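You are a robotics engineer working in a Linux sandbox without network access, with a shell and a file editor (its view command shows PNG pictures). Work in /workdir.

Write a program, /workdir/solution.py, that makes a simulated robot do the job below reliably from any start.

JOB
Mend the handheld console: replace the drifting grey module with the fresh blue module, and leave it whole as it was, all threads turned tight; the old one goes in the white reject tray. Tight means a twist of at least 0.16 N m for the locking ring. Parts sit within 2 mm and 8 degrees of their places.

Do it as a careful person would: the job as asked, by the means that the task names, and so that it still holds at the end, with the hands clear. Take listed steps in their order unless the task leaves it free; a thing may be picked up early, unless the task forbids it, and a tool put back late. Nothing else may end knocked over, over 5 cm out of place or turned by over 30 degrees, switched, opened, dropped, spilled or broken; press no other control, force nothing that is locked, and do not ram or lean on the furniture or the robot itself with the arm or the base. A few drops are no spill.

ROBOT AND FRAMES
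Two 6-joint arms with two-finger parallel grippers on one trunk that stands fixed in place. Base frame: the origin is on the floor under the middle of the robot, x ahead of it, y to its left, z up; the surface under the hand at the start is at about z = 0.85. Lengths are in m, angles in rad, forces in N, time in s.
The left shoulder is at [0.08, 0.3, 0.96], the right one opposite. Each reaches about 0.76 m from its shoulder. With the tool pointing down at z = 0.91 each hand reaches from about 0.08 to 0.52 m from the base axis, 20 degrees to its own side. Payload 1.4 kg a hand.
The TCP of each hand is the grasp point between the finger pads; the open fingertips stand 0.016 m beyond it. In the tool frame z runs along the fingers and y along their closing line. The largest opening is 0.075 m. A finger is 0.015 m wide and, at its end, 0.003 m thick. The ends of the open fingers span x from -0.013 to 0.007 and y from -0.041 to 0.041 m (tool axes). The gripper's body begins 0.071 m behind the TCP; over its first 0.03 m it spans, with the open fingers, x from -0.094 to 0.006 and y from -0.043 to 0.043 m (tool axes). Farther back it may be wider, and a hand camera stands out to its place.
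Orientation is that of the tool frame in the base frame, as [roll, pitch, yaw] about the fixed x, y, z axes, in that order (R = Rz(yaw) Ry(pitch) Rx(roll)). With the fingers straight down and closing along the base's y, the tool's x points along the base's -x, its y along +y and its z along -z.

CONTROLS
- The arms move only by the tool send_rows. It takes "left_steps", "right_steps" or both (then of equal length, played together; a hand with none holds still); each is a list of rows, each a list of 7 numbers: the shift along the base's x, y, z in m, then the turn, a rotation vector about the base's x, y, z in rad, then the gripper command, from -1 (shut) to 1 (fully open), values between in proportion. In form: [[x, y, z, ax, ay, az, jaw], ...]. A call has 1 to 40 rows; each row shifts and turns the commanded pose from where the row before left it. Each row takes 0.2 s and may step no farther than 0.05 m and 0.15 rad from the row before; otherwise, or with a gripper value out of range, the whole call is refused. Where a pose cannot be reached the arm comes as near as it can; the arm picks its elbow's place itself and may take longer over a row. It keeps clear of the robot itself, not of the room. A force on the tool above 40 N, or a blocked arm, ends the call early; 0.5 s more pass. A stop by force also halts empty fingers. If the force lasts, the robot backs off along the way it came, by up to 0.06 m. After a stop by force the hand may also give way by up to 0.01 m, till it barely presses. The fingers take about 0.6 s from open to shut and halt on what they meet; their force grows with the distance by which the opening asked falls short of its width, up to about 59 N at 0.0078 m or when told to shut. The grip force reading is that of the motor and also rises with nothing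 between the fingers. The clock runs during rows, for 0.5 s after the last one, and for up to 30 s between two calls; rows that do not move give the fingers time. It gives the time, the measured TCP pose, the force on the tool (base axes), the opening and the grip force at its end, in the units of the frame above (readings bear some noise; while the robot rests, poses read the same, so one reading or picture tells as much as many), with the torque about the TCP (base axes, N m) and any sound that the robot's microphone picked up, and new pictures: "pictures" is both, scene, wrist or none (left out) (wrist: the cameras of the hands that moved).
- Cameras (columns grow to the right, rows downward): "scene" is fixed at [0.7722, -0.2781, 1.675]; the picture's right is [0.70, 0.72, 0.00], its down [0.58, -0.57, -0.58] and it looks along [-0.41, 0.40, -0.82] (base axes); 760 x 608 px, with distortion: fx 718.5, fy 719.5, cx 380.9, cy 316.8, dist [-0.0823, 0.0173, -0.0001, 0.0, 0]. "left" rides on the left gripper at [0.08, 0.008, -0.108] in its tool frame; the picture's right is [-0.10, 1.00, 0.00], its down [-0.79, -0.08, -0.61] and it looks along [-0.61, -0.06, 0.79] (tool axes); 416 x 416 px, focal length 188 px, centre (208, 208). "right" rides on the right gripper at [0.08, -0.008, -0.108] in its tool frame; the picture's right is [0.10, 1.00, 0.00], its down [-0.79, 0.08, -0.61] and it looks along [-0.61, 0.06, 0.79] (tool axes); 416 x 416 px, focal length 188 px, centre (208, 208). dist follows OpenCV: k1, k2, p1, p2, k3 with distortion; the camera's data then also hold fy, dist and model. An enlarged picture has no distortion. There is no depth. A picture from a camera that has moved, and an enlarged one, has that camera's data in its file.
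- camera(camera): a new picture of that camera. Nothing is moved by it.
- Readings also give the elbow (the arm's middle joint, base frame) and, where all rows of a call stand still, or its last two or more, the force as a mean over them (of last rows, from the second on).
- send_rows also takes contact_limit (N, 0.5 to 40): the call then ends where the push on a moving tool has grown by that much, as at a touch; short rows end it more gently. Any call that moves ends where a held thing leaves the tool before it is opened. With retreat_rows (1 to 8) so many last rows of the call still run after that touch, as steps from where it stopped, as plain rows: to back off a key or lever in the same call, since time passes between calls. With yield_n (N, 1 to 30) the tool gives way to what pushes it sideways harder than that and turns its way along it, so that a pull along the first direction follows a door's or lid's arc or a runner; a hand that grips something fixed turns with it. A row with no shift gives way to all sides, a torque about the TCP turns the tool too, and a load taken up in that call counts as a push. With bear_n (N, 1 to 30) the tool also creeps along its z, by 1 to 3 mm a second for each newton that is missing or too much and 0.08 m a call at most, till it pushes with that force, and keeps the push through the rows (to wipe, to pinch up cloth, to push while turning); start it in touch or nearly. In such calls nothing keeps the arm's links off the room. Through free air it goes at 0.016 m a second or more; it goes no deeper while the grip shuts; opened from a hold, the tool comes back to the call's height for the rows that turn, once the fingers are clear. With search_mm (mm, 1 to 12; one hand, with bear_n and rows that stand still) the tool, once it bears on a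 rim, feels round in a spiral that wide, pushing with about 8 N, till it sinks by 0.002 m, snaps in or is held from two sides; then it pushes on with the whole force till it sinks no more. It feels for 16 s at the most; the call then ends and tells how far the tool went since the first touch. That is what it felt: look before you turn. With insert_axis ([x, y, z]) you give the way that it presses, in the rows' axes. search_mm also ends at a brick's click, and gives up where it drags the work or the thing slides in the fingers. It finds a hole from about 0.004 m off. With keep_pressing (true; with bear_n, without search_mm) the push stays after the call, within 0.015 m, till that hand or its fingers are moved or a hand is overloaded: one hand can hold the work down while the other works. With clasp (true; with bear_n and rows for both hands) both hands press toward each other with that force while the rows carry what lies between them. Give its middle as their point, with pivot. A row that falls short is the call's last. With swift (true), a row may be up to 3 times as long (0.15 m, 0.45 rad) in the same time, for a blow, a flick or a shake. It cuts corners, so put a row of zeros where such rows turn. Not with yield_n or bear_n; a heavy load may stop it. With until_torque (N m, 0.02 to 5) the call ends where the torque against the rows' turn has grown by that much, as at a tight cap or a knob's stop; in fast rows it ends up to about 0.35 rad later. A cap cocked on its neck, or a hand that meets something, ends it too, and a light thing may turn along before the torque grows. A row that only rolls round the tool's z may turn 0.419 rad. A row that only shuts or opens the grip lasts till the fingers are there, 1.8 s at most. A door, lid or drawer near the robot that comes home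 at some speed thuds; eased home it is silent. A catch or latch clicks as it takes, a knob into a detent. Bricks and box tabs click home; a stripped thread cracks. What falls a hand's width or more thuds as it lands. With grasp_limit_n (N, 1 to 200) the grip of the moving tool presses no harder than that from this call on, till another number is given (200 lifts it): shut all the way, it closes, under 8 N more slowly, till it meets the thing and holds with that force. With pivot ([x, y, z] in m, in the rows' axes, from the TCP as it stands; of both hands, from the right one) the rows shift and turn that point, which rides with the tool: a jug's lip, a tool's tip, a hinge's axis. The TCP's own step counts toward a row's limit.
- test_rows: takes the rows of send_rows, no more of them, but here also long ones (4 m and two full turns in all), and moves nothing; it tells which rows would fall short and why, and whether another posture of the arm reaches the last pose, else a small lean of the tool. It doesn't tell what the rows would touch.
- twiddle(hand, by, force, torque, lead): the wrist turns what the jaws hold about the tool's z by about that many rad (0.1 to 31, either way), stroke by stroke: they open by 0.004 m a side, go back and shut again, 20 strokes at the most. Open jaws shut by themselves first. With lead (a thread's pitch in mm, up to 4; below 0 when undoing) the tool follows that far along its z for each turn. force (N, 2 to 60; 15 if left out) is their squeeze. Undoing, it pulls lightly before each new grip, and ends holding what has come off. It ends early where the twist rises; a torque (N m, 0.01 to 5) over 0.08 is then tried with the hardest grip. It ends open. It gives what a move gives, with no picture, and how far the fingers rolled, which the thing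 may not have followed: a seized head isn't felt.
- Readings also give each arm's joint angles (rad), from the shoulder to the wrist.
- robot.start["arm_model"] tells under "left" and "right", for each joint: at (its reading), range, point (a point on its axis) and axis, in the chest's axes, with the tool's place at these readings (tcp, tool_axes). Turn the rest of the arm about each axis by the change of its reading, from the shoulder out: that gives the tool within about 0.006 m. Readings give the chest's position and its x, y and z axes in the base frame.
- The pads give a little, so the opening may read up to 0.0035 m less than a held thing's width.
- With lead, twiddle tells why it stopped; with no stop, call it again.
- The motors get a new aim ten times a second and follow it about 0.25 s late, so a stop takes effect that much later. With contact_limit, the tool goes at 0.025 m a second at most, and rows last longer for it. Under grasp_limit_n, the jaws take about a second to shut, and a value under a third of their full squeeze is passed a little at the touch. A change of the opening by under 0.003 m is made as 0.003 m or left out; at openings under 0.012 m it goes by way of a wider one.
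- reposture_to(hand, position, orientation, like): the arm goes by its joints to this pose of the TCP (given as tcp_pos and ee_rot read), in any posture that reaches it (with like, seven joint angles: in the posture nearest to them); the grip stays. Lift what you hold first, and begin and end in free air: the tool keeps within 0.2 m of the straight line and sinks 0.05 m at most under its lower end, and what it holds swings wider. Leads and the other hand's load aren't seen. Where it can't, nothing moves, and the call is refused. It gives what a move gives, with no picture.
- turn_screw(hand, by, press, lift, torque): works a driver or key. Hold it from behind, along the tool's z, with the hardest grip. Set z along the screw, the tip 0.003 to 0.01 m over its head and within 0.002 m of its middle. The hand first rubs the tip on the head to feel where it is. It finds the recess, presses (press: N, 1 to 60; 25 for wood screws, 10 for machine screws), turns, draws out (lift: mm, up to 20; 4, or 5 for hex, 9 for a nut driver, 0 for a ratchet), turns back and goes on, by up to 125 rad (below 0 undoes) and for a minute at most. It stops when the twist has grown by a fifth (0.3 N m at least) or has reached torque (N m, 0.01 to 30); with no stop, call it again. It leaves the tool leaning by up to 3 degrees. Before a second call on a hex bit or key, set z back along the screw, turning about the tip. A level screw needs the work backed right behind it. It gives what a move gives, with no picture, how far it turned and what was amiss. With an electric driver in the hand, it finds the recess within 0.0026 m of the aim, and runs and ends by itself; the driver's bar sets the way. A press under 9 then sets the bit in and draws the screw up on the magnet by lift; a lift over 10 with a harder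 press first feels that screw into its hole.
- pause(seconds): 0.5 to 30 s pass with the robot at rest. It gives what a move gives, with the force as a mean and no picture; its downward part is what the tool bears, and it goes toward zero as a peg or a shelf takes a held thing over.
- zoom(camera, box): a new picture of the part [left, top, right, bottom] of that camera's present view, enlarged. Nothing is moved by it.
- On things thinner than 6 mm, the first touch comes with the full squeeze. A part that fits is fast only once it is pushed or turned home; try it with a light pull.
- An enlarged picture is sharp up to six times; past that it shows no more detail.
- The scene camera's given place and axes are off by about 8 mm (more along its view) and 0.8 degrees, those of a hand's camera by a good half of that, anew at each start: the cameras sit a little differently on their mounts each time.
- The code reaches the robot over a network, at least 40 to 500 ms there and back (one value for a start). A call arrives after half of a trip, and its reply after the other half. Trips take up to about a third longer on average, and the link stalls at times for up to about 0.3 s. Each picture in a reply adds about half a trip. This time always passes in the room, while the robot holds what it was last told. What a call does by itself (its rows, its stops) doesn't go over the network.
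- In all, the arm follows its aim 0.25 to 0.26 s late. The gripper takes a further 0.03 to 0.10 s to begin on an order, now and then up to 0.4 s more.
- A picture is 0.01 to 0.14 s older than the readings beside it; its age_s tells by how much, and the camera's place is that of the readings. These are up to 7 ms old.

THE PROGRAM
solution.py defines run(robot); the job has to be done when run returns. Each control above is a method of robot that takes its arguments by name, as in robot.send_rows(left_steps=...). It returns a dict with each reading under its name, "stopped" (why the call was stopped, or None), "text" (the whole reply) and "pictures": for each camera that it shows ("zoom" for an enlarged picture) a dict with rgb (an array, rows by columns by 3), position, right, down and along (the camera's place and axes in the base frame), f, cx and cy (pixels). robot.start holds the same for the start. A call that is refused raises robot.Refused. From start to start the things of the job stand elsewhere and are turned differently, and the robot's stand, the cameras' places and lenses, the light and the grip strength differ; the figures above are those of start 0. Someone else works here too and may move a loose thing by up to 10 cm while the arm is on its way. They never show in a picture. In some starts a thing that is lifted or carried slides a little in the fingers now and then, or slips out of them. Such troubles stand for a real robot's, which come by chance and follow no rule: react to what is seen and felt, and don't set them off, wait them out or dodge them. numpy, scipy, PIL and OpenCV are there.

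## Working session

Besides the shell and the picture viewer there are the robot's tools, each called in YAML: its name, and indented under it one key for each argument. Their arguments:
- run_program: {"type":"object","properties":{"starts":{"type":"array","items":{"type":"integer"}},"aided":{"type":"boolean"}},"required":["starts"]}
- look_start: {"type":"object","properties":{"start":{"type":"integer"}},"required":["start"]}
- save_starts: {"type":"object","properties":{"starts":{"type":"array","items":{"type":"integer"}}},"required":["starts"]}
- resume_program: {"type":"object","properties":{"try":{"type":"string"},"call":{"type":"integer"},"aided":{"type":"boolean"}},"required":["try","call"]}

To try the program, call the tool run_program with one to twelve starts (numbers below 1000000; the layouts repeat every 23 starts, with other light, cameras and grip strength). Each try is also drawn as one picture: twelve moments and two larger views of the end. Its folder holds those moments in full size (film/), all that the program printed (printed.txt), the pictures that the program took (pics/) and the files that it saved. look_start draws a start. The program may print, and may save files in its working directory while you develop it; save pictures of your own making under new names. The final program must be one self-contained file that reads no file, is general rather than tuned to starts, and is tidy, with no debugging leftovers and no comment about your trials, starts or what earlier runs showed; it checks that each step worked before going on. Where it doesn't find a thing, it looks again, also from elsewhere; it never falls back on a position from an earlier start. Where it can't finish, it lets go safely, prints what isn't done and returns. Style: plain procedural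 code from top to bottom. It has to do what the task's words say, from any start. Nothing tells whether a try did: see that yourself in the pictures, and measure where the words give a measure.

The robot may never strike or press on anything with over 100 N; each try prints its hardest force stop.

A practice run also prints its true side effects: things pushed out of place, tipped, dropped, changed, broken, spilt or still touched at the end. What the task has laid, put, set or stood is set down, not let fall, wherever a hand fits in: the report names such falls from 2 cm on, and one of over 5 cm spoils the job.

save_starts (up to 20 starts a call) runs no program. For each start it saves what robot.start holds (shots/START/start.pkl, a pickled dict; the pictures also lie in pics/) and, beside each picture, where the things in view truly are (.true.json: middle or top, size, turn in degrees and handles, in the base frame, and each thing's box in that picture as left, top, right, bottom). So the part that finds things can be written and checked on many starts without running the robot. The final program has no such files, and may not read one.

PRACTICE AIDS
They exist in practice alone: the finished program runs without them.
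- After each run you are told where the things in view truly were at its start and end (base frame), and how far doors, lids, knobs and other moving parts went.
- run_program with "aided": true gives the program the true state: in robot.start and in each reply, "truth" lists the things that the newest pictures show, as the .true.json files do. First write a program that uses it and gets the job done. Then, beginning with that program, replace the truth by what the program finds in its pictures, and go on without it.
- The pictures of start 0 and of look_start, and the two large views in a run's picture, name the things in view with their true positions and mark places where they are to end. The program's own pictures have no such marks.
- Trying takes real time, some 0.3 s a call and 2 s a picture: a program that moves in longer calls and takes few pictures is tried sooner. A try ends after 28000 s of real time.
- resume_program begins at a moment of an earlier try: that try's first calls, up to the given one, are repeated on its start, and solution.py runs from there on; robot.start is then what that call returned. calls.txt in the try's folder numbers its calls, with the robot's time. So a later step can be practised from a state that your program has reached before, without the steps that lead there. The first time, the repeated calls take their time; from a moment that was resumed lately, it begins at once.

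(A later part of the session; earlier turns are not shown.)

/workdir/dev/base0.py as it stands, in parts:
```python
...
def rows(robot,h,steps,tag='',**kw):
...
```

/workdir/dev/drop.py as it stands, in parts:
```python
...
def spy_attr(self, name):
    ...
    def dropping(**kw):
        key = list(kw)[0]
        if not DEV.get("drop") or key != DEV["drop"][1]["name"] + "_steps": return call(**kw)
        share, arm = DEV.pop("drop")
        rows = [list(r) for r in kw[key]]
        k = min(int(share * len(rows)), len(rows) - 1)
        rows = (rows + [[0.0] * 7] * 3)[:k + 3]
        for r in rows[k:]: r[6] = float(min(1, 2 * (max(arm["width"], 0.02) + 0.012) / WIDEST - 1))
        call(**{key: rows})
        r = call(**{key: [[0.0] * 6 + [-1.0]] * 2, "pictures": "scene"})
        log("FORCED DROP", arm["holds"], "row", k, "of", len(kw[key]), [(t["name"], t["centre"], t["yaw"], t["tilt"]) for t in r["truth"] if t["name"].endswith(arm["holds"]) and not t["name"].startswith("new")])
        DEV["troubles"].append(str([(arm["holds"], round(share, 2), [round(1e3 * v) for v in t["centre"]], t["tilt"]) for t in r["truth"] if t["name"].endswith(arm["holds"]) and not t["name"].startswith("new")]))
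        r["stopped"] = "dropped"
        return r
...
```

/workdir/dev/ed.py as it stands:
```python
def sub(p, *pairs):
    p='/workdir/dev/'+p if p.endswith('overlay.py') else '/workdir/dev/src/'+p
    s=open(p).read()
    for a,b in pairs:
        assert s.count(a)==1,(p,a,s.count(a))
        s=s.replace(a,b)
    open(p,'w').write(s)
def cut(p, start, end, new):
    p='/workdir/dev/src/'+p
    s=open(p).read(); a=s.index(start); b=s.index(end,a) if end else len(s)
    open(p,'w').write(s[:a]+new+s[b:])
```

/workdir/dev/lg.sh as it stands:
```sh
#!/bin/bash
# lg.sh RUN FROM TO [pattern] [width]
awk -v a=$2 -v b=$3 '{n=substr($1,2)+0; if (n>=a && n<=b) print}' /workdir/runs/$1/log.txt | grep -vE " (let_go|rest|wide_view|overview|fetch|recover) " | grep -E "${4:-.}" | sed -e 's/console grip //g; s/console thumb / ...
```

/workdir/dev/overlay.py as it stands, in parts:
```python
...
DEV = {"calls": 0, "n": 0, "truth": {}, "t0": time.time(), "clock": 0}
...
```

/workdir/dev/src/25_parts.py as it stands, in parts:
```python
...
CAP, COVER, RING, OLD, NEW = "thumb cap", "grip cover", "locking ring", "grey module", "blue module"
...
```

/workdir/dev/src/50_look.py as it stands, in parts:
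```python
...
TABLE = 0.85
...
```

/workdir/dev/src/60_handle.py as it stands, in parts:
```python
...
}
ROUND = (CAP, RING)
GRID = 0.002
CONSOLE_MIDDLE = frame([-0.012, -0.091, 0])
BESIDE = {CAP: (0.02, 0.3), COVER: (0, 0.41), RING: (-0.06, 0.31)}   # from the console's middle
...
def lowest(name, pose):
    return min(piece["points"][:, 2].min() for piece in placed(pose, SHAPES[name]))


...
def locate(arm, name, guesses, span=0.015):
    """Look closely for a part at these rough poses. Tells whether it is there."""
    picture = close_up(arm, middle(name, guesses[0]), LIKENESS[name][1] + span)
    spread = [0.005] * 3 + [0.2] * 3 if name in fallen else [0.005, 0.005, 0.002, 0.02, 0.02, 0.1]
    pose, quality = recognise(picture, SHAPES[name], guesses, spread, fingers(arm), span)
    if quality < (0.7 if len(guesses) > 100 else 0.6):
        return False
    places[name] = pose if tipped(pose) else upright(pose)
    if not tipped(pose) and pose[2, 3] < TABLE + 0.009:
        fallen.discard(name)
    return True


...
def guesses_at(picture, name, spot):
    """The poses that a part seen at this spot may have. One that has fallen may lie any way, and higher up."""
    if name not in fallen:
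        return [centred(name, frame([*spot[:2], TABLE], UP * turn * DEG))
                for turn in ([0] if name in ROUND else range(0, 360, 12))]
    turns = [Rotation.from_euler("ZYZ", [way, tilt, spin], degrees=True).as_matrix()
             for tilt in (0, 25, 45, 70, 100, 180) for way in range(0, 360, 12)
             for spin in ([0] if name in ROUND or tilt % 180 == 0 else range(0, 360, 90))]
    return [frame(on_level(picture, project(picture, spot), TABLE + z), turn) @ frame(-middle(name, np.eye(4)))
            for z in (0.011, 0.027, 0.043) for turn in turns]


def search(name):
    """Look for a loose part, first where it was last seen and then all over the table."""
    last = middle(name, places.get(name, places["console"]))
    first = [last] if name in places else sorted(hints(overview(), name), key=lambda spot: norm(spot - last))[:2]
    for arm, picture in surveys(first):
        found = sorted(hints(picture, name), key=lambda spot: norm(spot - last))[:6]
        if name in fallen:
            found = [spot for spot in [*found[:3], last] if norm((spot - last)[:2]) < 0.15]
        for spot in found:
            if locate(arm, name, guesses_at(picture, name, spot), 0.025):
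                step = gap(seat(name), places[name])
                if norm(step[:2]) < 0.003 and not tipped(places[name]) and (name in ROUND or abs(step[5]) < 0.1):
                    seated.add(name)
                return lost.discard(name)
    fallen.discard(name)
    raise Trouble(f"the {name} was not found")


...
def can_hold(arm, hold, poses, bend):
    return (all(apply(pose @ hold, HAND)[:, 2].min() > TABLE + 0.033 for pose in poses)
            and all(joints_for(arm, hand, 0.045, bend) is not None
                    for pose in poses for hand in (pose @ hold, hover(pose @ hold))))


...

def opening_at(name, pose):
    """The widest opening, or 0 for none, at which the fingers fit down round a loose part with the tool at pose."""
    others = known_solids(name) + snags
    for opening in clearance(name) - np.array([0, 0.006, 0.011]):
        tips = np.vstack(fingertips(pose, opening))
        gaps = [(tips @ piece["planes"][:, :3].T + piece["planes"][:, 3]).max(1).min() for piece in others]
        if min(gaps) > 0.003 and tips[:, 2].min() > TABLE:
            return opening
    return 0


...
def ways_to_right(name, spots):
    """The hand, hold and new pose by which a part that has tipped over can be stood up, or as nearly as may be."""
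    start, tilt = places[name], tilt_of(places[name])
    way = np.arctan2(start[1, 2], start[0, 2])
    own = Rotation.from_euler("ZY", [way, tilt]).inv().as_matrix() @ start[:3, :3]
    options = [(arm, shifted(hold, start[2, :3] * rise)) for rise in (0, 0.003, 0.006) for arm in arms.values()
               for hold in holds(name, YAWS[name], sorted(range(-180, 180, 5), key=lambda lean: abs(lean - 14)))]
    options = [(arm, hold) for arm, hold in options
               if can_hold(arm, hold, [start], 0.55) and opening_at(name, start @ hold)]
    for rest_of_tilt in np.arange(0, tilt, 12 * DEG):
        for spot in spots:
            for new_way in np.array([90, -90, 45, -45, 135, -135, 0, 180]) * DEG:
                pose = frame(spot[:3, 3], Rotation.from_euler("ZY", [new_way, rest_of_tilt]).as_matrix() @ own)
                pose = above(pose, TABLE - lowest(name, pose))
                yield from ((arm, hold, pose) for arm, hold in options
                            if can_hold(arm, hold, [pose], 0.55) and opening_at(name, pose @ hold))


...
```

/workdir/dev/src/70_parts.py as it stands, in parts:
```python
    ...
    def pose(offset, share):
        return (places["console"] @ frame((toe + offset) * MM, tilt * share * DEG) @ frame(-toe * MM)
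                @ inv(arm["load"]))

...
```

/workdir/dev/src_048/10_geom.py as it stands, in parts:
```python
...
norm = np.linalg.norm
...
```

```bash
cd /workdir; for r in runs/049_* runs/050_*; do echo == $r; grep -E "FORCED|search|hints|locate|rec#.*(module|cap|ring|cover)" $r/log.txt | cut -c1-230 | head -40; done 2>&1 | head -220
```

```text
== runs/049_start0
[44 88] FORCED DROP thumb cap row 2 of 19 [('console thumb cap', [0.431, 0.117, 0.89], -88.0, 44)]
[57 114] FORCED DROP grip cover row 14 of 23 [('console grip cover', [0.423, 0.392, 0.86], -108.0, 0)]
[102 205] FORCED DROP locking ring row 15 of 20 [('locking ring', [0.344, 0.315, 0.858], -34.0, 0)]
[127 262] FORCED DROP grey module row 11 of 17 [('drifting grey module', [0.333, 0.002, 0.861], -90.0, 0)]
== runs/049_start1
[44 95] FORCED DROP thumb cap row 7 of 19 [('console thumb cap', [0.478, 0.242, 0.862], -91.0, 66)]
[57 121] FORCED DROP grip cover row 3 of 23 [('console grip cover', [0.47, 0.111, 0.875], -90.0, 0)]
== runs/049_start13
[45 97] FORCED DROP thumb cap row 2 of 19 [('console thumb cap', [0.482, 0.161, 0.889], -92.0, 0)]
[57 123] FORCED DROP grip cover row 13 of 23 [('console grip cover', [0.46, 0.406, 0.86], -94.0, 0)]
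[110 238] FORCED DROP locking ring row 5 of 19 [('locking ring', [0.453, 0.192, 0.869], 71.0, 33)]
[134 298] FORCED DROP grey module row 7 of 18 [('drifting grey module', [0.102, 0.381, 0.01], 157.0, 103)]
== runs/049_start3
[44 88] FORCED DROP thumb cap row 17 of 19 [('console thumb cap', [0.441, 0.367, 0.859], -90.0, 0)]
[57 114] FORCED DROP grip cover row 18 of 23 [('console grip cover', [0.423, 0.453, 0.86], -82.0, 0)]
[110 222] FORCED DROP locking ring row 12 of 20 [('locking ring', [0.36, 0.354, 0.858], 56.0, 0)]
[135 278] FORCED DROP grey module row 16 of 18 [('drifting grey module', [0.326, 0.002, 0.861], -91.0, 1)]
== runs/049_start5
[44 88] FORCED DROP thumb cap row 13 of 19 [('console thumb cap', [0.41, 0.325, 0.859], -90.0, 0)]
[57 114] FORCED DROP grip cover row 20 of 23 [('console grip cover', [0.421, 0.427, 0.86], -90.0, 0)]
[60 118]   rec#17 gripcover q=1.00 (466.6 401.9 851.8 | 0.4 -0.1 0.2) d(-1.7 -0.3 -16.1 | 0.4 23.8 0.1)
[64 124]   rec#18 gripcover q=1.00 (468.7 411.2 849.7 | 0.4 -0.0 -0.0) d(0.4 9.2 -0.4 | 0.4 -0.0 -0.1)
[64 124] locate grip cover True (468.7 411.2 849.7 | 0.0 0.0 -0.0) | console grip cover [462, 408, 860] y-90.0 t0
[113 225] FORCED DROP locking ring row 9 of 20 [('locking ring', [0.385, 0.239, 0.864], 67.0, 4)]
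[138 278] FORCED DROP grey module row 3 of 16 [('drifting grey module', [0.432, 0.11, 0.876], -90.0, 0)]
== runs/049_start9
[44 87] FORCED DROP thumb cap row 17 of 19 [('console thumb cap', [0.445, 0.265, 0.859], -90.0, 0)]
[57 110] FORCED DROP grip cover row 4 of 24 [('console grip cover', [0.418, 0.087, 0.876], -96.0, 44)]
== runs/050_start0
[44 90] FORCED DROP thumb cap row 7 of 19 [('console thumb cap', [0.435, 0.199, 0.863], -91.0, 0)]
[49 97] hints blue module [[0.502, 0.294, 0.86]]
[49 97] hints thumb cap [[0.604, -0.172, 0.86], [0.562, -0.112, 0.86], [0.544, -0.1, 0.86], [0.542, -0.076, 0.86], [0.448, -0.034, 0.86], [0.578, -0.032, 0.86], [0.544, 0.018, 0.86], [0.42, 0.046, 0.86], [0.544, 0.046, 0.86], [0.4
[50 97]   rec#15 thumbcap q=0.96 (429.0 203.6 853.9 | -0.6 -0.9 35.0) d(1.8 -0.9 3.7 | -0.3 -1.0 35.0)
[50 97] locate thumb cap True (429.0 203.6 853.9 | 0.0 0.0 35.0) | console thumb cap [435, 199, 863] y-91.0 t0
[50 97] search ['thumb cap'] None
[59 117] FORCED DROP grip cover row 4 of 23 [('console grip cover', [0.426, 0.13, 0.874], -89.0, 36)]
[64 124] hints grip cover [[0.424, 0.124, 0.86]]
[65 124]   rec#17 gripcover q=0.93 (433.1 127.4 864.7 | -35.6 0.3 1.1) d(-2.2 2.8 13.5 | -35.6 -0.0 1.2)
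[65 124] locate grip cover True (433.1 127.4 864.7 | -35.6 0.3 1.1) | console grip cover [426, 130, 874] y-89.0 t36
[65 124] search ['grip cover'] None
[72 151]   rec#18 gripcover q=0.92 (432.2 126.0 864.6 | -35.9 -0.1 0.9) d(-0.8 -1.4 -0.1 | -0.2 -0.4 -0.2)
[72 151] locate grip cover True (432.2 126.0 864.6 | -35.9 -0.1 0.9) | console grip cover [426, 130, 874] y-89.0 t36
[84 170]   rec#21 gripcover q=1.00 (426.1 432.8 849.1 | 1.0 0.5 0.5) d(-0.6 1.8 -0.9 | 1.0 0.5 0.1)
[84 170] locate grip cover True (426.1 432.8 849.1 | 0.0 0.0 0.5) | console grip cover [421, 428, 860] y-89.0 t0
[86 173]   rec#22 gripcover q=0.99 (426.6 432.5 849.5 | 1.0 0.4 0.4) d(0.5 -0.4 0.4 | 1.0 0.4 -0.1)
[86 173] locate grip cover True (426.6 432.5 849.5 | 0.0 0.0 0.4) | console grip cover [421, 428, 860] y-89.0 t0
[97 186]   rec#25 gripcover q=1.00 (426.3 434.5 849.1 | 1.1 0.4 0.7) d(-0.6 2.6 -0.4 | 1.1 0.4 0.3)
[97 186] locate grip cover True (426.3 434.5 849.1 | 0.0 0.0 0.6) | console grip cover [421, 429, 860] y-89.0 t0
[143 284] FORCED DROP locking ring row 6 of 20 [('locking ring', [0.381, 0.174, 0.864], 5.0, 15)]
[149 292] hints locking ring [[0.404, -0.064, 0.86], [0.378, 0.176, 0.86], [0.564, 0.178, 0.86], [0.422, 0.424, 0.86]]
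[150 292]   rec#28 lockingring q=0.96 (375.7 176.5 869.6 | 167.9 8.7 -146.4) d(-1.6 0.1 18.1 | -51.5 166.1 21.4)
[150 292] locate locking ring True (375.7 176.5 869.6 | 167.9 8.7 -146.4) | locking ring [381, 174, 864] y5.0 t15
[150 292] search ['locking ring'] None
[154 302]   rec#29 lockingring q=0.89 (374.8 175.4 870.9 | 168.3 9.0 -146.1) d(-0.9 -1.1 1.3 | -0.2 -0.5 0.3)
[154 302] locate locking ring True (374.8 175.4 870.9 | 168.3 9.0 -146.1) | locking ring [381, 174, 864] y5.0 t15
[165 318]   rec#32 lockingring q=0.04 (362.0 339.3 849.9 | -0.0 0.0 144.1) d(7.5 7.5 -0.1 | -0.0 -0.0 0.0)
[165 318] locate locking ring False (354.5 331.8 850.0 | 0.0 0.0 144.0) | locking ring [369, 365, 858] y-8.0 t0
[170 326] hints locking ring [[0.564, 0.15, 0.86], [0.364, 0.37, 0.86], [0.382, 0.426, 0.86], [0.424, 0.438, 0.86]]
[171 326]   rec#33 lockingring q=0.99 (362.6 369.7 865.1 | 179.3 1.5 -158.4) d(-0.7 -0.1 13.6 | -33.5 175.5 1.5)
[171 326] locate locking ring True (362.6 369.7 865.1 | 179.3 1.5 -158.4) | locking ring [369, 365, 858] y-8.0 t0
[171 326] search ['locking ring'] None
[175 336]   rec#34 lockingring q=0.96 (361.4 369.9 864.8 | -177.2 -0.5 -157.4) d(-1.2 0.2 -0.3 | -4.0 0.5 1.0)
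[175 336] locate locking ring True (361.4 369.9 864.8 | -177.2 -0.5 -157.4) | locking ring [369, 365, 858] y-8.0 t0
[186 352]   rec#37 lockingring q=0.92 (324.8 305.8 850.0 | 0.5 -0.7 115.6) d(-0.4 4.4 -0.0 | 0.4 0.7 -2.1)
[186 352] locate locking ring True (324.8 305.8 850.0 | 0.0 0.0 115.6) | locking ring [332, 302, 858] y35.0 t0
[188 356]   rec#38 lockingring q=0.85 (326.1 305.8 849.5 | 0.4 0.3 -3.9) d(1.3 -0.0 -0.4 | 0.5 0.3 -3.9)
[188 356] locate locking ring True (326.1 305.8 849.5 | 0.0 0.0 -3.9) | locking ring [332, 302, 858] y35.0 t0
[199 370]   rec#41 lockingring q=0.79 (326.6 312.8 849.5 | 0.4 0.2 -2.9) d(1.3 7.2 0.0 | 0.4 0.2 0.7)
[199 370] locate locking ring True (326.6 312.8 849.5 | 0.0 0.0 -2.9) | locking ring [333, 309, 858] y37.0 t0
== runs/050_start1
[44 95] FORCED DROP thumb cap row 7 of 19 [('console thumb cap', [0.485, 0.196, 0.863], -91.0, 0)]
[50 105] hints blue module []
[50 105] hints thumb cap [[0.614, -0.112, 0.86], [0.594, -0.094, 0.86], [0.506, -0.032, 0.86], [0.592, 0.018, 0.86], [0.474, 0.044, 0.86], [0.596, 0.048, 0.86], [0.454, 0.094, 0.86], [0.492, 0.096, 0.86], [0.458, 0.148, 0.86], [0.
[51 105]   rec#15 thumbcap q=0.96 (480.8 200.8 853.5 | -0.4 -1.1 12.2) d(3.5 -1.6 3.4 | -0.3 -1.1 12.2)
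[51 105] locate thumb cap True (480.8 200.8 853.5 | 0.0 0.0 12.2) | console thumb cap [485, 196, 863] y-91.0 t0
[51 105] search ['thumb cap'] None
[60 127] FORCED DROP grip cover row 4 of 23 [('console grip cover', [0.472, 0.132, 0.874], -101.0, 36)]
[66 137] hints grip cover [[0.458, -0.07, 0.86], [0.468, 0.13, 0.86]]
[67 137]   rec#17 gripcover q=1.00 (479.4 127.8 864.3 | -35.7 0.4 -11.7) d(0.1 -2.8 13.1 | -35.5 4.0 -11.2)
[67 137] locate grip cover True (479.4 127.8 864.3 | -35.7 0.4 -11.7) | console grip cover [472, 132, 874] y-101.0 t36
[67 137] search ['grip cover'] None
[74 165]   rec#18 gripcover q=0.99 (478.5 126.7 864.8 | -36.0 -0.1 -11.8) d(-0.8 -1.1 0.5 | -0.3 -0.4 -0.1)
[74 165] locate grip cover True (478.5 126.7 864.8 | -36.0 -0.1 -11.8) | console grip cover [472, 132, 874] y-101.0 t36
[85 184]   rec#21 gripcover q=1.00 (479.9 431.6 848.9 | 0.7 0.3 0.3) d(0.3 -0.1 -1.1 | 0.7 0.3 -0.0)
[85 184] locate grip cover True (479.9 431.6 848.9 | 0.0 0.0 0.3) | console grip cover [474, 426, 860] y-90.0 t0
[87 188]   rec#22 gripcover q=1.00 (479.8 431.8 848.6 | 0.7 0.3 0.4) d(-0.1 0.2 -0.3 | 0.7 0.3 0.1)
[87 188] locate grip cover True (479.8 431.8 848.6 | 0.0 0.0 0.4) | console grip cover [474, 426, 860] y-90.0 t0
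[98 203]   rec#25 gripcover q=1.00 (478.6 432.2 848.7 | 0.7 0.3 0.4) d(-0.2 0.4 0.1 | 0.7 0.3 0.0)
[98 203] locate grip cover True (478.6 432.2 848.7 | 0.0 0.0 0.4) | console grip cover [473, 426, 860] y-90.0 t0
[144 306] FORCED DROP locking ring row 6 of 20 [('locking ring', [0.451, 0.176, 0.864], -11.0, 17)]
[150 315] hints locking ring [[0.46, -0.066, 0.86], [0.45, 0.18, 0.86], [0.44, 0.42, 0.86], [0.476, 0.424, 0.86]]
[151 315]   rec#28 lockingring q=0.91 (447.4 178.2 870.0 | 166.9 10.3 -144.1) d(-1.7 -2.2 18.5 | -54.9 163.7 23.6)
[151 315] locate locking ring True (447.4 178.2 870.0 | 166.9 10.3 -144.1) | locking ring [451, 176, 864] y-11.0 t17
[151 315] search ['locking ring'] None
[155 325]   rec#29 lockingring q=0.94 (447.6 177.8 870.7 | 167.9 10.6 -142.0) d(0.2 -0.4 0.6 | -0.6 -0.8 1.9)
[155 325] locate locking ring True (447.6 177.8 870.7 | 167.9 10.6 -142.0) | locking ring [451, 176, 864] y-11.0 t17
[166 343]   rec#32 lockingring q=0.91 (405.2 349.8 849.9 | 0.4 -0.9 143.1) d(-2.3 17.8 -0.1 | 0.2 0.9 0.9)
[166 343] locate locking ring True (405.2 349.8 849.9 | 0.0 0.0 143.1) | locking ring [411, 345, 858] y3.0 t0
[168 348]   rec#33 lockingring q=0.81 (405.7 349.7 849.1 | 0.4 0.4 2.1) d(0.5 -0.0 -0.8 | 0.4 0.4 2.3)
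[168 348] locate locking ring True (405.7 349.7 849.1 | 0.0 0.0 2.1) | locking ring [411, 345, 858] y3.0 t0
[179 363]   rec#36 lockingring q=0.84 (403.3 350.9 849.0 | 0.4 0.6 2.6) d(0.3 1.0 -0.1 | 0.4 0.6 0.2)
[179 363] locate locking ring True (403.3 350.9 849.0 | 0.0 0.0 2.6) | locking ring [409, 346, 858] y3.0 t0
[200 417] FORCED DROP grey module row 5 of 17 [('drifting grey module', [0.441, 0.113, 0.872], 115.0, 108)]
[207 430] hints blue module [[0.36, 0.086, 0.86]]
[207 430] hints grey module [[0.318, -0.144, 0.86], [0.61, -0.128, 0.86], [0.544, -0.104, 0.86], [0.514, -0.096, 0.86], [0.606, -0.096, 0.86], [0.54, -0.084, 0.86], [0.458, -0.08, 0.86], [0.474, -0.08, 0.86], [0.49, -0.034, 0.86],
[208 430]   rec#39 greymodule q=0.48 (418.0 37.9 857.2 | -5.2 68.3 -5.6) d(-11.2 17.5 6.7 | -1.2 68.3 -1.9)
[208 430] locate grey module False (403.8 35.7 893.2 | 0.5 0.8 0.5) | fresh blue module [372, 84, 861] y9.0 t0; worn joystick module [773, 272, 863] y-90.0 t0(old); new joystick module [746, 122, 863] y-90.0 t0; drifting grey modu
[209 430]   rec#40 greymodule q=0.59 (408.1 99.7 903.6 | -178.7 -8.9 1.8) d(-33.0 29.5 53.1 | -178.0 -2.9 -13.8)
[209 430] locate grey module False (403.8 35.7 893.2 | 0.5 0.8 0.5) | fresh blue module [372, 84, 861] y9.0 t0; worn joystick module [773, 272, 863] y-90.0 t0(old); new joystick module [746, 122, 863] y-90.0 t0; drifting grey modu
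[210 430]   rec#41 greymodule q=0.56 (493.6 -7.6 862.4 | -170.3 84.0 163.9) d(4.7 25.7 11.9 | 20.7 94.3 -20.2)
== runs/050_start13
[44 96] FORCED DROP thumb cap row 7 of 19 [('console thumb cap', [0.486, 0.249, 0.863], -90.0, 0)]
[50 107] hints blue module []
[50 107] hints thumb cap [[0.608, -0.048, 0.86], [0.466, 0.138, 0.86], [0.506, 0.14, 0.86], [0.47, 0.192, 0.86], [0.608, 0.202, 0.86], [0.49, 0.252, 0.86], [0.596, 0.254, 0.86], [0.392, 0.284, 0.86]]
[51 107]   rec#15 thumbcap q=1.00 (490.1 250.7 856.6 | -1.3 -0.6 46.6) d(0.8 -1.8 6.4 | -1.0 -1.1 46.6)
[51 107] locate thumb cap True (490.1 250.7 856.6 | 0.0 0.0 46.6) | console thumb cap [486, 249, 863] y-90.0 t0
[51 107] search ['thumb cap'] None
[60 127] FORCED DROP grip cover row 4 of 23 [('console grip cover', [0.471, 0.178, 0.874], -88.0, 36)]
[66 137] hints grip cover [[0.482, 0.17, 0.86]]
[67 137]   rec#17 gripcover q=0.99 (490.1 173.0 864.9 | -35.9 -0.2 2.0) d(-3.1 2.5 13.7 | -35.9 -0.8 1.9)
[67 137] locate grip cover True (490.1 173.0 864.9 | -35.9 -0.2 2.0) | console grip cover [471, 178, 874] y-88.0 t36
[67 137] search ['grip cover'] None
[74 166]   rec#18 gripcover q=0.98 (488.5 172.5 865.6 | -35.8 -0.0 1.9) d(-1.6 -0.5 0.7 | 0.1 0.2 -0.1)
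[74 166] locate grip cover True (488.5 172.5 865.6 | -35.8 -0.0 1.9) | console grip cover [471, 178, 874] y-88.0 t36
[85 185]   rec#21 gripcover q=0.98 (488.3 470.7 850.1 | 0.4 -0.1 -0.3) d(0.3 0.0 0.1 | 0.4 -0.1 -0.1)
[85 185] locate grip cover True (488.3 470.7 850.1 | 0.0 0.0 -0.3) | console grip cover [471, 469, 860] y-90.0 t0
[87 189]   rec#22 gripcover q=0.97 (488.2 471.1 849.8 | 0.4 -0.0 -0.1) d(-0.1 0.5 -0.3 | 0.4 -0.0 0.1)
[87 189] locate grip cover True (488.2 471.1 849.8 | 0.0 0.0 -0.1) | console grip cover [471, 469, 860] y-90.0 t0
[98 204]   rec#25 gripcover q=0.98 (489.0 472.8 849.7 | 0.4 -0.2 0.2) d(-0.2 1.4 -0.1 | 0.4 -0.2 0.2)
[98 204] locate grip cover True (489.0 472.8 849.7 | 0.0 0.0 0.2) | console grip cover [472, 471, 860] y-90.0 t0
[152 327] FORCED DROP locking ring row 6 of 20 [('locking ring', [0.461, 0.268, 0.862], 72.0, 0)]
[158 336] hints locking ring [[0.46, 0.27, 0.86], [0.444, 0.46, 0.86], [0.482, 0.46, 0.86]]
[159 336]   rec#28 lockingring q=0.87 (465.8 268.8 869.5 | -179.1 0.1 -168.2) d(6.7 -1.4 18.0 | -18.4 178.9 -1.4)
[159 336] locate locking ring True (465.8 268.8 869.5 | -179.1 0.1 -168.2) | locking ring [461, 268, 862] y72.0 t0
[159 336] search ['locking ring'] None
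[163 347]   rec#29 lockingring q=0.97 (463.5 268.4 867.5 | 179.3 -0.9 -166.6) d(-2.3 -0.4 -2.1 | 1.3 1.3 1.7)
[163 347] locate locking ring True (463.5 268.4 867.5 | 179.3 -0.9 -166.6) | locking ring [461, 268, 862] y72.0 t0
[177 372]   rec#32 lockingring q=0.41 (420.3 345.9 848.4 | -0.7 1.3 6.2) d(6.2 -32.9 -1.6 | -0.8 1.2 0.4)
[177 372] locate locking ring False (414.1 378.8 850.0 | 0.0 0.0 5.8) | locking ring [417, 341, 858] y163.0 t180
[182 382] hints locking ring [[0.43, 0.342, 0.86], [0.486, 0.466, 0.86], [0.438, 0.468, 0.86], [0.488, 0.49, 0.86], [0.4, 0.614, 0.86]]
[183 382]   rec#33 lockingring q=0.98 (422.0 343.3 866.7 | -179.9 0.3 -136.6) d(-7.2 1.1 15.1 | -66.4 166.9 -0.0)
[183 382] locate locking ring True (422.0 343.3 866.7 | -179.9 0.3 -136.6) | locking ring [417, 341, 858] y163.0 t180
[183 382] search ['locking ring'] None
[187 392]   rec#34 lockingring q=0.98 (420.3 340.8 866.4 | 179.3 0.2 -139.3) d(-1.8 -2.4 -0.3 | 0.5 0.6 -2.7)
[187 392] locate locking ring True (420.3 340.8 866.4 | 179.3 0.2 -139.3) | locking ring [417, 341, 858] y163.0 t180
[201 414]   rec#37 lockingring q=0.64 (396.8 437.7 850.1 | -0.2 0.4 68.3) d(1.8 28.3 0.1 | -0.4 -0.0 -0.4)
[201 414] locate locking ring True (396.8 437.7 850.1 | 0.0 0.0 68.3) | locking ring [392, 436, 858] y-125.0 t180
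[203 420]   rec#38 lockingring q=0.75 (397.4 437.0 851.1 | 0.1 0.1 2.9) d(0.6 -0.7 1.0 | 0.1 0.1 2.9)
[203 420] locate locking ring True (397.4 437.0 851.1 | 0.0 0.0 2.9) | locking ring [392, 436, 858] y-125.0 t180
[214 435]   rec#41 lockingring q=0.74 (394.8 437.7 851.2 | 0.2 0.1 3.6) d(-0.6 0.6 0.1 | 0.1 0.1 0.6)
[214 435] locate locking ring True (394.8 437.7 851.2 | 0.0 0.0 3.6) | locking ring [392, 436, 869] y-126.0 t180(old)
== runs/050_start9
[44 85] FORCED DROP thumb cap row 7 of 19 [('console thumb cap', [0.435, 0.149, 0.863], -91.0, 0)]
[49 92] hints blue module [[0.482, 0.244, 0.86]]
[49 92] hints thumb cap [[0.598, -0.312, 0.86], [0.58, -0.222, 0.86], [0.536, -0.212, 0.86], [0.55, -0.162, 0.86], [0.528, -0.142, 0.86], [0.53, -0.126, 0.86], [0.436, -0.082, 0.86], [0.562, -0.082, 0.86], [0.532, -0.024, 0.86], [
[50 92]   rec#15 thumbcap q=1.00 (422.1 153.2 852.7 | -0.4 -0.8 11.6) d(2.8 -1.3 2.6 | -0.3 -0.8 11.6)
[50 92] locate thumb cap True (422.1 153.2 852.7 | 0.0 0.0 11.6) | console thumb cap [435, 149, 863] y-91.0 t0
[50 92] search ['thumb cap'] None
[59 111] FORCED DROP grip cover row 4 of 24 [('console grip cover', [0.426, 0.081, 0.874], -104.0, 36)]
[64 120] hints grip cover [[0.388, -0.124, 0.86], [0.41, 0.078, 0.86]]
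[65 120]   rec#17 gripcover q=0.98 (423.8 74.6 863.6 | -35.8 0.4 -14.6) d(2.6 -4.0 12.4 | -35.5 5.0 -14.0)
[65 120] locate grip cover True (423.8 74.6 863.6 | -35.8 0.4 -14.6) | console grip cover [426, 81, 874] y-104.0 t36
[65 120] search ['grip cover'] None
[72 145]   rec#18 gripcover q=0.93 (421.5 72.1 863.9 | -36.6 0.0 -15.2) d(-2.3 -2.5 0.3 | -0.9 -0.2 -0.6)
[72 145] locate grip cover True (421.5 72.1 863.9 | -36.6 0.0 -15.2) | console grip cover [426, 81, 874] y-104.0 t36
[83 161]   rec#21 gripcover q=0.99 (425.4 379.2 846.3 | 0.3 1.0 0.7) d(-0.6 -1.3 -3.7 | 0.3 1.0 -0.1)
[83 161] locate grip cover True (425.4 379.2 846.3 | 0.0 0.0 0.7) | console grip cover [428, 376, 860] y-88.0 t0
[85 165]   rec#22 gripcover q=0.99 (426.4 380.5 846.4 | 0.5 0.7 1.1) d(1.0 1.2 0.1 | 0.5 0.7 0.3)
[85 165] locate grip cover True (426.4 380.5 846.4 | 0.0 0.0 1.1) | console grip cover [428, 376, 860] y-88.0 t0
[96 177]   rec#25 gripcover q=0.99 (425.2 381.7 846.1 | 0.6 0.7 1.4) d(0.3 1.0 -0.3 | 0.6 0.7 0.2)
[96 177] locate grip cover True (425.2 381.7 846.1 | 0.0 0.0 1.4) | console grip cover [427, 377, 860] y-88.0 t0
[150 286] FORCED DROP locking ring row 6 of 20 [('locking ring', [0.409, 0.121, 0.863], 78.0, 14)]
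[155 294] hints locking ring [[0.388, -0.12, 0.86], [0.396, 0.122, 0.86], [0.554, 0.132, 0.86], [0.388, 0.368, 0.86], [0.426, 0.374, 0.86]]
[156 294]   rec#28 lockingring q=0.95 (395.4 122.2 869.2 | 167.4 -0.1 178.4) d(0.2 -0.3 17.6 | 2.4 178.8 19.7)
[156 294] locate locking ring True (395.4 122.2 869.2 | 167.4 -0.1 178.4) | locking ring [409, 121, 863] y78.0 t14
[156 294] search ['locking ring'] None
[160 304]   rec#29 lockingring q=0.86 (396.3 122.0 869.1 | 167.4 0.1 176.9) d(0.9 -0.2 -0.1 | 0.1 -0.1 -1.6)
[160 304] locate locking ring True (396.3 122.0 869.1 | 167.4 0.1 176.9) | locking ring [409, 121, 863] y78.0 t14
[165 310]   rec#31 lockingring q=0.95 (395.5 120.2 883.5 | 166.2 -0.3 176.8) d(-1.4 -4.4 -4.2 | 25.6 -0.9 -0.0)
[171 320]   rec#33 lockingring q=0.04 (363.4 283.1 850.0 | 0.0 0.0 -179.9) d(11.6 1.3 -0.0 | -0.0 -0.0 -0.4)
[171 320] locate locking ring False (351.8 281.8 850.0 | 0.0 0.0 -179.5) | locking ring [376, 247, 858] y-61.0 t180
[176 329] hints locking ring [[0.608, -0.252, 0.86], [0.552, 0.094, 0.86], [0.57, 0.166, 0.86], [0.368, 0.248, 0.86], [0.614, 0.284, 0.86], [0.38, 0.376, 0.86], [0.424, 0.386, 0.86]]
[177 329]   rec#34 lockingring q=0.92 (361.6 250.1 865.5 | 179.3 -0.4 179.8) d(-5.6 1.9 13.9 | -0.3 -179.6 -1.2)
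[177 329] locate locking ring True (361.6 250.1 865.5 | 179.3 -0.4 179.8) | locking ring [376, 247, 858] y-61.0 t180
[177 329] search ['locking ring'] None
[181 338]   rec#35 lockingring q=0.97 (362.5 248.0 863.3 | 179.5 0.0 176.6) d(0.9 -2.1 -2.2 | -0.3 -0.5 -3.2)
[181 338] locate locking ring True (362.5 248.0 863.3 | 179.5 0.0 176.6) | locking ring [376, 247, 858] y-61.0 t180
[188 350]   rec#38 lockingring q=0.48 (338.1 324.6 887.2 | 125.0 -29.4 123.6) d(7.8 1.1 5.6 | -18.1 26.6 18.5)
[192 356]   rec#39 lockingring q=0.15 (371.1 357.1 850.3 | 0.1 -0.0 166.1) d(38.1 34.1 0.3 | -0.1 0.0 0.0)
[192 356] locate locking ring False (333.0 322.9 850.0 | 0.0 0.0 166.1) | locking ring [359, 339, 867] y-122.0 t151
[197 363] hints locking ring [[0.546, 0.13, 0.86], [0.612, 0.282, 0.86], [0.362, 0.348, 0.86], [0.422, 0.39, 0.86], [0.32, 0.538, 0.86]]
[198 363]   rec#40 lockingring q=0.64 (348.9 342.1 864.3 | -12.6 41.8 155.4) d(-12.2 -5.8 12.7 | -60.3 -4.1 149.9)
```

```bash
cd /workdir; cat > /tmp/e.py <<'E'
import sys; sys.path.insert(0,'/workdir/dev')
from ed import *
sub('60_handle.py',
('''ROUND = (CAP, RING)
''','''ROUND = (CAP, RING)
TILTS = {CAP: (25, 45, 68), COVER: (22, 42), RING: (22, 42), OLD: (25, 45, 70, 100), NEW: (25, 45, 70, 100)}
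'''),
('''             for tilt in (0, 25, 45, 70, 100, 180) for way in range(0, 360, 12)
             for spin in ([0] if name in ROUND or tilt % 180 == 0 else range(0, 360, 90))]''',
'''             for tilt in (0, *TILTS[name]) for way in range(0, 360, 12)
             for spin in ([0] if name in ROUND or tilt == 0 else range(0, 360, 90))]'''),
('if quality < (0.7 if len(guesses) > 100 else 0.6):','if quality < (0.8 if len(guesses) > 100 else 0.6):'),
('found = [spot for spot in [*found[:3], last] if norm((spot - last)[:2]) < 0.15]','found = [spot for spot in [*found, last] if norm((spot - last)[:2]) < 0.15]'),
('''if can_hold(arm, hold, [start], 0.55) and opening_at(name, start @ hold)]''',
 '''if can_hold(arm, hold, [start], 0.55) and opening_at(name, start @ hold, lowest(name, start))]'''),
('''def opening_at(name, pose):
    """The widest opening, or 0 for none, at which the fingers fit down round a loose part with the tool at pose."""''',
'''def opening_at(name, pose, floor=TABLE):
    """The widest opening, or 0 for none, at which the fingers fit down round a loose part with the tool at pose."""'''),
('tips[:, 2].min() > TABLE:','tips[:, 2].min() > floor:'),
)
E
python3 /tmp/e.py
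python3 - <<'E'
import re
s=open('/workdir/dev/drop.py').read()
s=s.replace('''        rows = (rows + [[0.0] * 7] * 3)[:k + 3]
        for r in rows[k:]:''','''        rows = rows[:k + 1] + [[0.0] * 7, [0.0] * 7]
        for r in rows[max(k - 1, 0):]:''')
open('/workdir/dev/drop.py','w').write(s)
E
cat > dev/z1.py <<'E'
DROPS = {1: 0.42, 3: 0.35, 4: 0.35}
STOP = 5
DEV["keep"] = True
E
dev/build.sh dev/drop.py dev/z1.py
```

```text
1711 solution.py
```

run_program:
  starts: [0,1,9,13]
  aided: true

```text
start 0: the program ran to its end; ended at 244 s after 149 calls; force stops 0; side effects: none; picture: runs/051_start0/film.png
truly, at the start (base frame, m): fresh blue module middle [0.521, 0.292, 0.861], turned 77.0 degrees; console grip cover middle [0.42, 0.111, 0.874], turned -90.0 degrees; console thumb cap middle [0.432, 0.111, 0.887], turned -90.0 degrees; white reject tray top [0.41, -0.185, 0.854], turned -90.0 degrees; spares tray middle [0.41, 0.225, 0.853], turned -90.0 degrees; white reject tray middle [0.41, -0.185, 0.853], turned -90.0 degrees; rubber stamp middle [0.615, 0.335, 0.889], turned -90.0 degrees; board brush middle [0.595, -0.2, 0.867], turned -10.0 degrees; repair ticket middle [0.587, 0.45, 0.85], turned -90.0 degrees; sponge middle [0.6, 0.17, 0.866]; handheld console middle [0.42, 0.02, 0.873], turned -90.0 degrees; ink pad middle [0.7, 0.445, 0.858], turned -90.0 degrees; flux-stained main board middle [0.613, -0.05, 0.854], turned -90.0 degrees; scrap tray middle [0.72, 0.25, 0.867], turned -90.0 degrees; worn joystick module middle [0.723, 0.272, 0.863], turned -90.0 degrees; new joystick module middle [0.696, 0.16, 0.863], turned -90.0 degrees
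truly, at the end (base frame, m): fresh blue module middle [0.521, 0.292, 0.861], turned 77.0 degrees; locking ring middle [0.432, 0.111, 0.872], turned -90.0 degrees; console grip cover middle [0.42, 0.111, 0.874], turned -90.0 degrees; console thumb cap middle [0.432, 0.152, 0.863], turned 87.0 degrees; drifting grey module middle [0.432, 0.11, 0.875], turned -90.0 degrees; white reject tray top [0.41, -0.185, 0.854], turned -90.0 degrees; spares tray middle [0.41, 0.225, 0.853], turned -90.0 degrees; white reject tray middle [0.41, -0.185, 0.853], turned -90.0 degrees; rubber stamp middle [0.615, 0.335, 0.889], turned -90.0 degrees; board brush middle [0.595, -0.2, 0.867], turned -10.0 degrees; repair ticket middle [0.587, 0.45, 0.85], turned -90.0 degrees; sponge middle [0.6, 0.17, 0.866]; handheld console middle [0.42, 0.02, 0.873], turned -90.0 degrees; ink pad middle [0.7, 0.445, 0.858], turned -90.0 degrees; scrap tray middle [0.72, 0.25, 0.867], turned -90.0 degrees; worn joystick module middle [0.723, 0.272, 0.863], turned -90.0 degrees
Stopped because no way was found to move the thumb cap. Not done: take off the thumb cap; take off the grip cover; take off the locking ring; take off the grey module; put the grey module in the reject tray; put on the blue module; put on the locking ring; tighten the locking ring; put on the grip cover; put on the thumb cap
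clock 244 calls 149 cpu 67 ["[('thumb cap', 0.42, [432, 151, 863], 136)]", 'dropped@44', 'no way was found to move the thumb cap@52', 'no way was found to move the thumb cap@59', 'no way was found to move the thumb cap@78', 'no way was found to move the thumb cap@95', 'no way was found to move the thumb cap@112', 'no way was found to move the thumb cap@129', 'no way was found to move the thumb cap@146']

start 1: the program ran to its end; ended at 382 s after 191 calls; force stops 0; side effects: none; picture: runs/051_start1/film.png
truly, at the start (base frame, m): fresh blue module middle [0.372, 0.084, 0.861], turned 9.0 degrees; console grip cover middle [0.47, 0.111, 0.874], turned -90.0 degrees; console thumb cap middle [0.482, 0.111, 0.887], turned -90.0 degrees; white reject tray top [0.46, -0.185, 0.854], turned -90.0 degrees; spares tray middle [0.46, 0.225, 0.853], turned -90.0 degrees; white reject tray middle [0.46, -0.185, 0.853], turned -90.0 degrees; board brush middle [0.645, -0.2, 0.867], turned -10.0 degrees; rubber stamp middle [0.665, 0.335, 0.889], turned -90.0 degrees; repair ticket middle [0.637, 0.45, 0.85], turned -90.0 degrees; sponge middle [0.65, 0.17, 0.866]; handheld console middle [0.47, 0.02, 0.873], turned -90.0 degrees; flux-stained main board middle [0.663, -0.05, 0.854], turned -90.0 degrees; ink pad middle [0.75, 0.445, 0.858], turned -90.0 degrees; scrap tray middle [0.77, 0.25, 0.867], turned -90.0 degrees; new joystick module middle [0.746, 0.16, 0.863], turned -90.0 degrees; worn joystick module middle [0.773, 0.272, 0.863], turned -90.0 degrees
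truly, at the end (base frame, m): fresh blue module middle [0.372, 0.084, 0.861], turned 9.0 degrees; console grip cover middle [0.468, 0.111, 0.874], turned -89.0 degrees; console thumb cap middle [0.444, 0.34, 0.858], turned -162.0 degrees; drifting grey module middle [0.48, 0.11, 0.875], turned -89.0 degrees; white reject tray top [0.46, -0.185, 0.854], turned -90.0 degrees; spares tray middle [0.46, 0.225, 0.853], turned -90.0 degrees; white reject tray middle [0.46, -0.185, 0.853], turned -90.0 degrees; rubber stamp middle [0.665, 0.335, 0.889], turned -90.0 degrees; board brush middle [0.645, -0.2, 0.867], turned -10.0 degrees; repair ticket middle [0.637, 0.45, 0.85], turned -90.0 degrees; sponge middle [0.65, 0.17, 0.866]; handheld console middle [0.469, 0.02, 0.873], turned -89.0 degrees; ink pad middle [0.75, 0.445, 0.858], turned -90.0 degrees; flux-stained main board middle [0.663, -0.05, 0.854], turned -90.0 degrees; scrap tray middle [0.77, 0.25, 0.867], turned -90.0 degrees; worn joystick module middle [0.773, 0.272, 0.863], turned -90.0 degrees
Stopped because the thumb cap was not where it had been. Not done: take off the thumb cap; take off the grip cover; take off the locking ring; take off the grey module; put the grey module in the reject tray; put on the blue module; put on the locking ring; tighten the locking ring; put on the grip cover; put on the thumb cap
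clock 381 calls 191 cpu 57 ["[('thumb cap', 0.42, [487, 170, 858], 66)]", 'dropped@44', 'the thumb cap was not where it had been@66', 'the thumb cap did not stay as it was set down@90', 'the thumb cap was not where it had been@101', 'the left hand cannot reach [0.501 0.325 0.872]@113', 'the thumb cap did not stay as it was set down@132', 'the thumb cap was not where it had been@160', 'the thumb cap was not where it had been@187']

start 9: the program ran to its end; ended at 607 s after 524 calls; force stops 0; side effects: none; picture: runs/051_start9/film.png
truly, at the start (base frame, m): fresh blue module middle [0.508, 0.242, 0.861], turned 58.0 degrees; console grip cover middle [0.42, 0.061, 0.874], turned -90.0 degrees; console thumb cap middle [0.432, 0.061, 0.887], turned -90.0 degrees; white reject tray top [0.41, -0.235, 0.854], turned -90.0 degrees; white reject tray middle [0.41, -0.235, 0.853], turned -90.0 degrees; spares tray middle [0.41, 0.175, 0.853], turned -90.0 degrees; board brush middle [0.595, -0.25, 0.867], turned -10.0 degrees; repair ticket middle [0.587, 0.4, 0.85], turned -90.0 degrees; rubber stamp middle [0.615, 0.285, 0.889], turned -90.0 degrees; handheld console middle [0.42, -0.03, 0.873], turned -90.0 degrees; sponge middle [0.6, 0.12, 0.866]; flux-stained main board middle [0.613, -0.1, 0.854], turned -90.0 degrees; ink pad middle [0.7, 0.395, 0.858], turned -90.0 degrees; board tray middle [0.655, -0.1, 0.856], turned -90.0 degrees; scrap tray middle [0.72, 0.2, 0.867], turned -90.0 degrees; new joystick module middle [0.696, 0.11, 0.863], turned -90.0 degrees
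truly, at the end (base frame, m): fresh blue module middle [0.508, 0.242, 0.861], turned 58.0 degrees; locking ring middle [0.44, 0.096, 0.869], turned -1.0 degrees; console grip cover middle [0.427, 0.376, 0.86], turned -90.0 degrees; console thumb cap middle [0.433, 0.128, 0.866], turned -92.0 degrees; drifting grey module middle [0.43, 0.06, 0.875], turned -90.0 degrees; white reject tray top [0.41, -0.235, 0.854], turned -90.0 degrees; white reject tray middle [0.41, -0.235, 0.853], turned -90.0 degrees; spares tray middle [0.41, 0.175, 0.853], turned -90.0 degrees; board brush middle [0.595, -0.25, 0.867], turned -10.0 degrees; repair ticket middle [0.587, 0.4, 0.85], turned -90.0 degrees; rubber stamp middle [0.615, 0.285, 0.889], turned -90.0 degrees; handheld console middle [0.419, -0.03, 0.873], turned -90.0 degrees; sponge middle [0.6, 0.12, 0.866]; flux-stained main board middle [0.613, -0.1, 0.854], turned -90.0 degrees; ink pad middle [0.7, 0.395, 0.858], turned -90.0 degrees; board tray middle [0.655, -0.1, 0.856], turned -90.0 degrees
Stopped because the locking ring was not found. Not done: take off the locking ring; take off the grey module; put the grey module in the reject tray; put on the blue module; put on the locking ring; tighten the locking ring; put on the grip cover; put on the thumb cap
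clock 606 calls 524 cpu 52 ["[('thumb cap', 0.42, [434, 131, 866], 0)]", 'dropped@44', "[('locking ring', 0.35, [440, 96, 869], 149)]", 'dropped@129', 'the locking ring was not found@176', 'the locking ring was not found@235', 'the locking ring was not found@292', 'the locking ring was not found@349', 'the locking ring was not found@406', 'the locking ring was not found@464', 'the locking ring was not found@521']

start 13: the program ran to its end; ended at 740 s after 356 calls; force stops 0; side effects: none; picture: runs/051_start13/film.png
truly, at the start (base frame, m): fresh blue module middle [0.379, 0.277, 0.861], turned 89.0 degrees; console grip cover middle [0.47, 0.161, 0.874], turned -90.0 degrees; console thumb cap middle [0.482, 0.161, 0.887], turned -90.0 degrees; white reject tray top [0.46, -0.135, 0.854], turned -90.0 degrees; spares tray middle [0.46, 0.275, 0.853], turned -90.0 degrees; white reject tray middle [0.46, -0.135, 0.853], turned -90.0 degrees; handheld console middle [0.47, 0.07, 0.873], turned -90.0 degrees; sponge middle [0.65, 0.22, 0.866]; rubber stamp middle [0.665, 0.385, 0.889], turned -90.0 degrees; board brush middle [0.645, -0.15, 0.867], turned -10.0 degrees; repair ticket middle [0.637, 0.5, 0.85], turned -90.0 degrees; new joystick module middle [0.746, 0.21, 0.863], turned -90.0 degrees; new joystick module middle [0.746, 0.172, 0.863], turned -90.0 degrees; scrap tray middle [0.77, 0.3, 0.867], turned -90.0 degrees; new joystick module middle [0.746, 0.134, 0.863], turned -90.0 degrees; ink pad middle [0.75, 0.495, 0.858], turned -90.0 degrees
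truly, at the end (base frame, m): 
clock 739 calls 356 cpu 77 ["[('thumb cap', 0.42, [480, 213, 858], 64)]", 'dropped@45', 'the thumb cap did not stay as it was set down@78', 'the fingers did not shut on the thumb cap@92', 'the thumb cap did not stay as it was set down@115', 'the thumb cap did not stay as it was set down@139', "[('locking ring', 0.35, [451, 197, 869], 146)]", 'dropped@241', '[]', 'dropped@334']
```

```bash
cd /workdir; dev/lg.sh 051_start1 44 135 "FORCED|TROUBLE|locate|see_in|take_hold|set_down|carry|bare" 260
```

```text
[44 96] FORCED DROP thumb cap row 7 of 19 [('cap', [0.487, 0.17, 0.858], -92.0, 66)]
[44 96] !! TROUBLE in carry : dropped | blue module [372, 84, 861] y9.0 t0(old); cover [470, 111, 874] y-90.0 t0; cap [487, 170, 858] y-92.0 t66; console [470, 20, 873] y-90.0 t0; locking ring [482, 111, 872] y-90.0 t0; grey module [482, 110, 875] y-90.0 t0
[51 107] locate thumb cap False (484.7 230.2 892.8 | -0.2 1.3 -1.0) | cap [487, 170, 858] y-92.0 t66
[52 107] locate thumb cap False (484.7 230.2 892.8 | -0.2 1.3 -1.0) | cap [487, 170, 858] y-92.0 t66
[53 107] locate thumb cap False (484.7 230.2 892.8 | -0.2 1.3 -1.0) | cap [487, 170, 858] y-92.0 t66
[54 107] locate thumb cap False (484.7 230.2 892.8 | -0.2 1.3 -1.0) | cap [487, 170, 858] y-92.0 t66
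[55 107] locate thumb cap False (484.7 230.2 892.8 | -0.2 1.3 -1.0) | cap [487, 170, 858] y-92.0 t66
[56 107] locate thumb cap False (484.7 230.2 892.8 | -0.2 1.3 -1.0) | cap [487, 170, 858] y-92.0 t66
[62 128] locate thumb cap True (483.0 178.6 856.5 | 0.5 62.2 -95.4) | cap [487, 170, 858] y-92.0 t66
[64 133] bare_spots 150 (489.2 321.9 850.0 | 0.0 0.0 -0.3)
[66 139] locate thumb cap False (483.0 178.6 856.5 | 0.5 62.2 -95.4) | cap [487, 170, 858] y-92.0 t66
[66 139] !! TROUBLE in move_over : the thumb cap was not where it had been | blue module [372, 84, 861] y9.0 t0(old); cover [470, 111, 874] y-90.0 t0; cap [487, 170, 858] y-92.0 t66; console [470, 20, 873] y-90.0 t0; locking ring [482, 111, 872] y-90.0 t0; gre
[73 151] locate thumb cap True (483.4 181.5 855.8 | 1.6 60.3 -93.4) | cap [487, 170, 858] y-92.0 t66
[75 155] bare_spots 150 (489.2 321.9 850.0 | 0.0 0.0 -0.3)
[77 162] locate thumb cap True (483.7 181.9 856.6 | -4.8 58.5 -95.7) | cap [487, 170, 858] y-92.0 t66
[81 171] take_hold l pads [484.2 167.8 864.8] w 10.7 F 0.9
[83 173] see_in_hand True l pads [484.9 167.5 880.7] w 10.7 F 0.0 part (484.5 180.6 872.6 | -4.3 58.3 -95.3) hold (-0.0 0.4 15.5 | 0.0 -59.8 0.3) | cap [489, 170, 874] y-71.0 t65
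[85 184] carry l pads [487.5 325.5 877.1] w 10.7 F -0.7 part (487.9 322.3 861.9 | 0.4 12.0 91.0) err (-1.3 0.4 -1.0 | 0.0 0.2 -0.0)
[86 184] see_in_hand True l pads [487.5 325.5 877.1] w 10.7 F -0.7 part (487.8 320.7 860.0 | 0.3 13.3 90.1) hold (0.7 0.4 17.7 | -0.2 -61.1 1.4) | cap [494, 321, 867] y103.0 t19
[90 190] locate thumb cap False (487.7 323.8 850.0 | 0.0 0.0 91.0) | cap [502, 320, 858] y112.0 t66
[90 190] !! TROUBLE in set_down : the thumb cap did not stay as it was set down | blue module [372, 84, 861] y9.0 t0(old); cover [468, 111, 874] y-89.0 t0; cap [502, 320, 858] y112.0 t66; console [469, 20, 873] y-89.0 t0; locking ring [482, 111, 872] y-90.0 t0
[97 202] locate thumb cap True (493.8 323.0 849.7 | 10.1 26.5 35.7) | cap [502, 320, 858] y112.0 t66
[99 206] bare_spots 148 (449.3 342.2 850.0 | 0.0 0.0 -0.3)
[101 212] locate thumb cap False (493.8 323.0 849.7 | 10.1 26.5 35.7) | cap [502, 320, 858] y112.0 t66
[101 212] !! TROUBLE in move_over : the thumb cap was not where it had been | blue module [372, 84, 861] y9.0 t0(old); cover [468, 111, 874] y-89.0 t0; cap [502, 320, 858] y112.0 t66; console [469, 20, 873] y-89.0 t0; locking ring [482, 111, 872] y-90.0 t0(old
[108 223] locate thumb cap True (493.4 323.2 849.9 | -0.9 31.8 10.0) | cap [502, 320, 858] y112.0 t66
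[110 227] bare_spots 148 (449.3 342.2 850.0 | 0.0 0.0 -0.3)
[112 233] locate thumb cap True (491.1 324.3 850.3 | 0.2 43.3 7.1) | cap [502, 320, 858] y112.0 t66
[113 237] !! TROUBLE in move : the left hand cannot reach [0.501 0.325 0.872] | blue module [372, 84, 861] y9.0 t0(old); cover [468, 111, 874] y-89.0 t0(old); cap [502, 320, 858] y112.0 t66(old); console [469, 20, 873] y-89.0 t0(old); locking ring [482, 111, 8
[119 248] bare_spots 147 (439.3 342.2 850.0 | 0.0 0.0 -0.3)
[121 254] locate thumb cap True (490.0 324.5 851.6 | -1.9 46.1 4.5) | cap [502, 320, 858] y112.0 t66
[124 263] take_hold l pads [501.9 324.6 866.1] w 11.0 F 0.9
[126 265] see_in_hand True l pads [503.7 324.2 886.1] w 11.0 F 1.6 part (495.1 321.9 873.7 | -3.3 19.9 4.2) hold (4.0 0.8 14.8 | 1.6 -20.1 -0.2) | cap [505, 318, 879] y96.0 t89
[127 271] carry l pads [437.7 346.6 875. ] w 11.0 F -1.3 part (438.5 342.6 860.2 | 0.3 0.1 90.5) err (-0.8 0.4 -1.8 | -0.1 0.3 0.3)
[128 271] see_in_hand True l pads [437.7 346.6 875. ] w 11.0 F -1.3 part (438.6 342.5 860.2 | -1.4 -0.5 89.0) hold (4.3 0.5 14.8 | 3.4 -19.6 0.7) | cap [443, 342, 868] y-165.0 t70
[132 277] locate thumb cap False (439.4 342.4 850.0 | 0.0 0.0 90.2) | cap [444, 340, 858] y-162.0 t66
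[132 277] !! TROUBLE in set_down : the thumb cap did not stay as it was set down | blue module [372, 84, 861] y9.0 t0(old); cover [468, 111, 874] y-89.0 t0; cap [444, 340, 858] y-162.0 t66; console [469, 20, 873] y-89.0 t0; locking ring [482, 111, 872] y-90.0 
```

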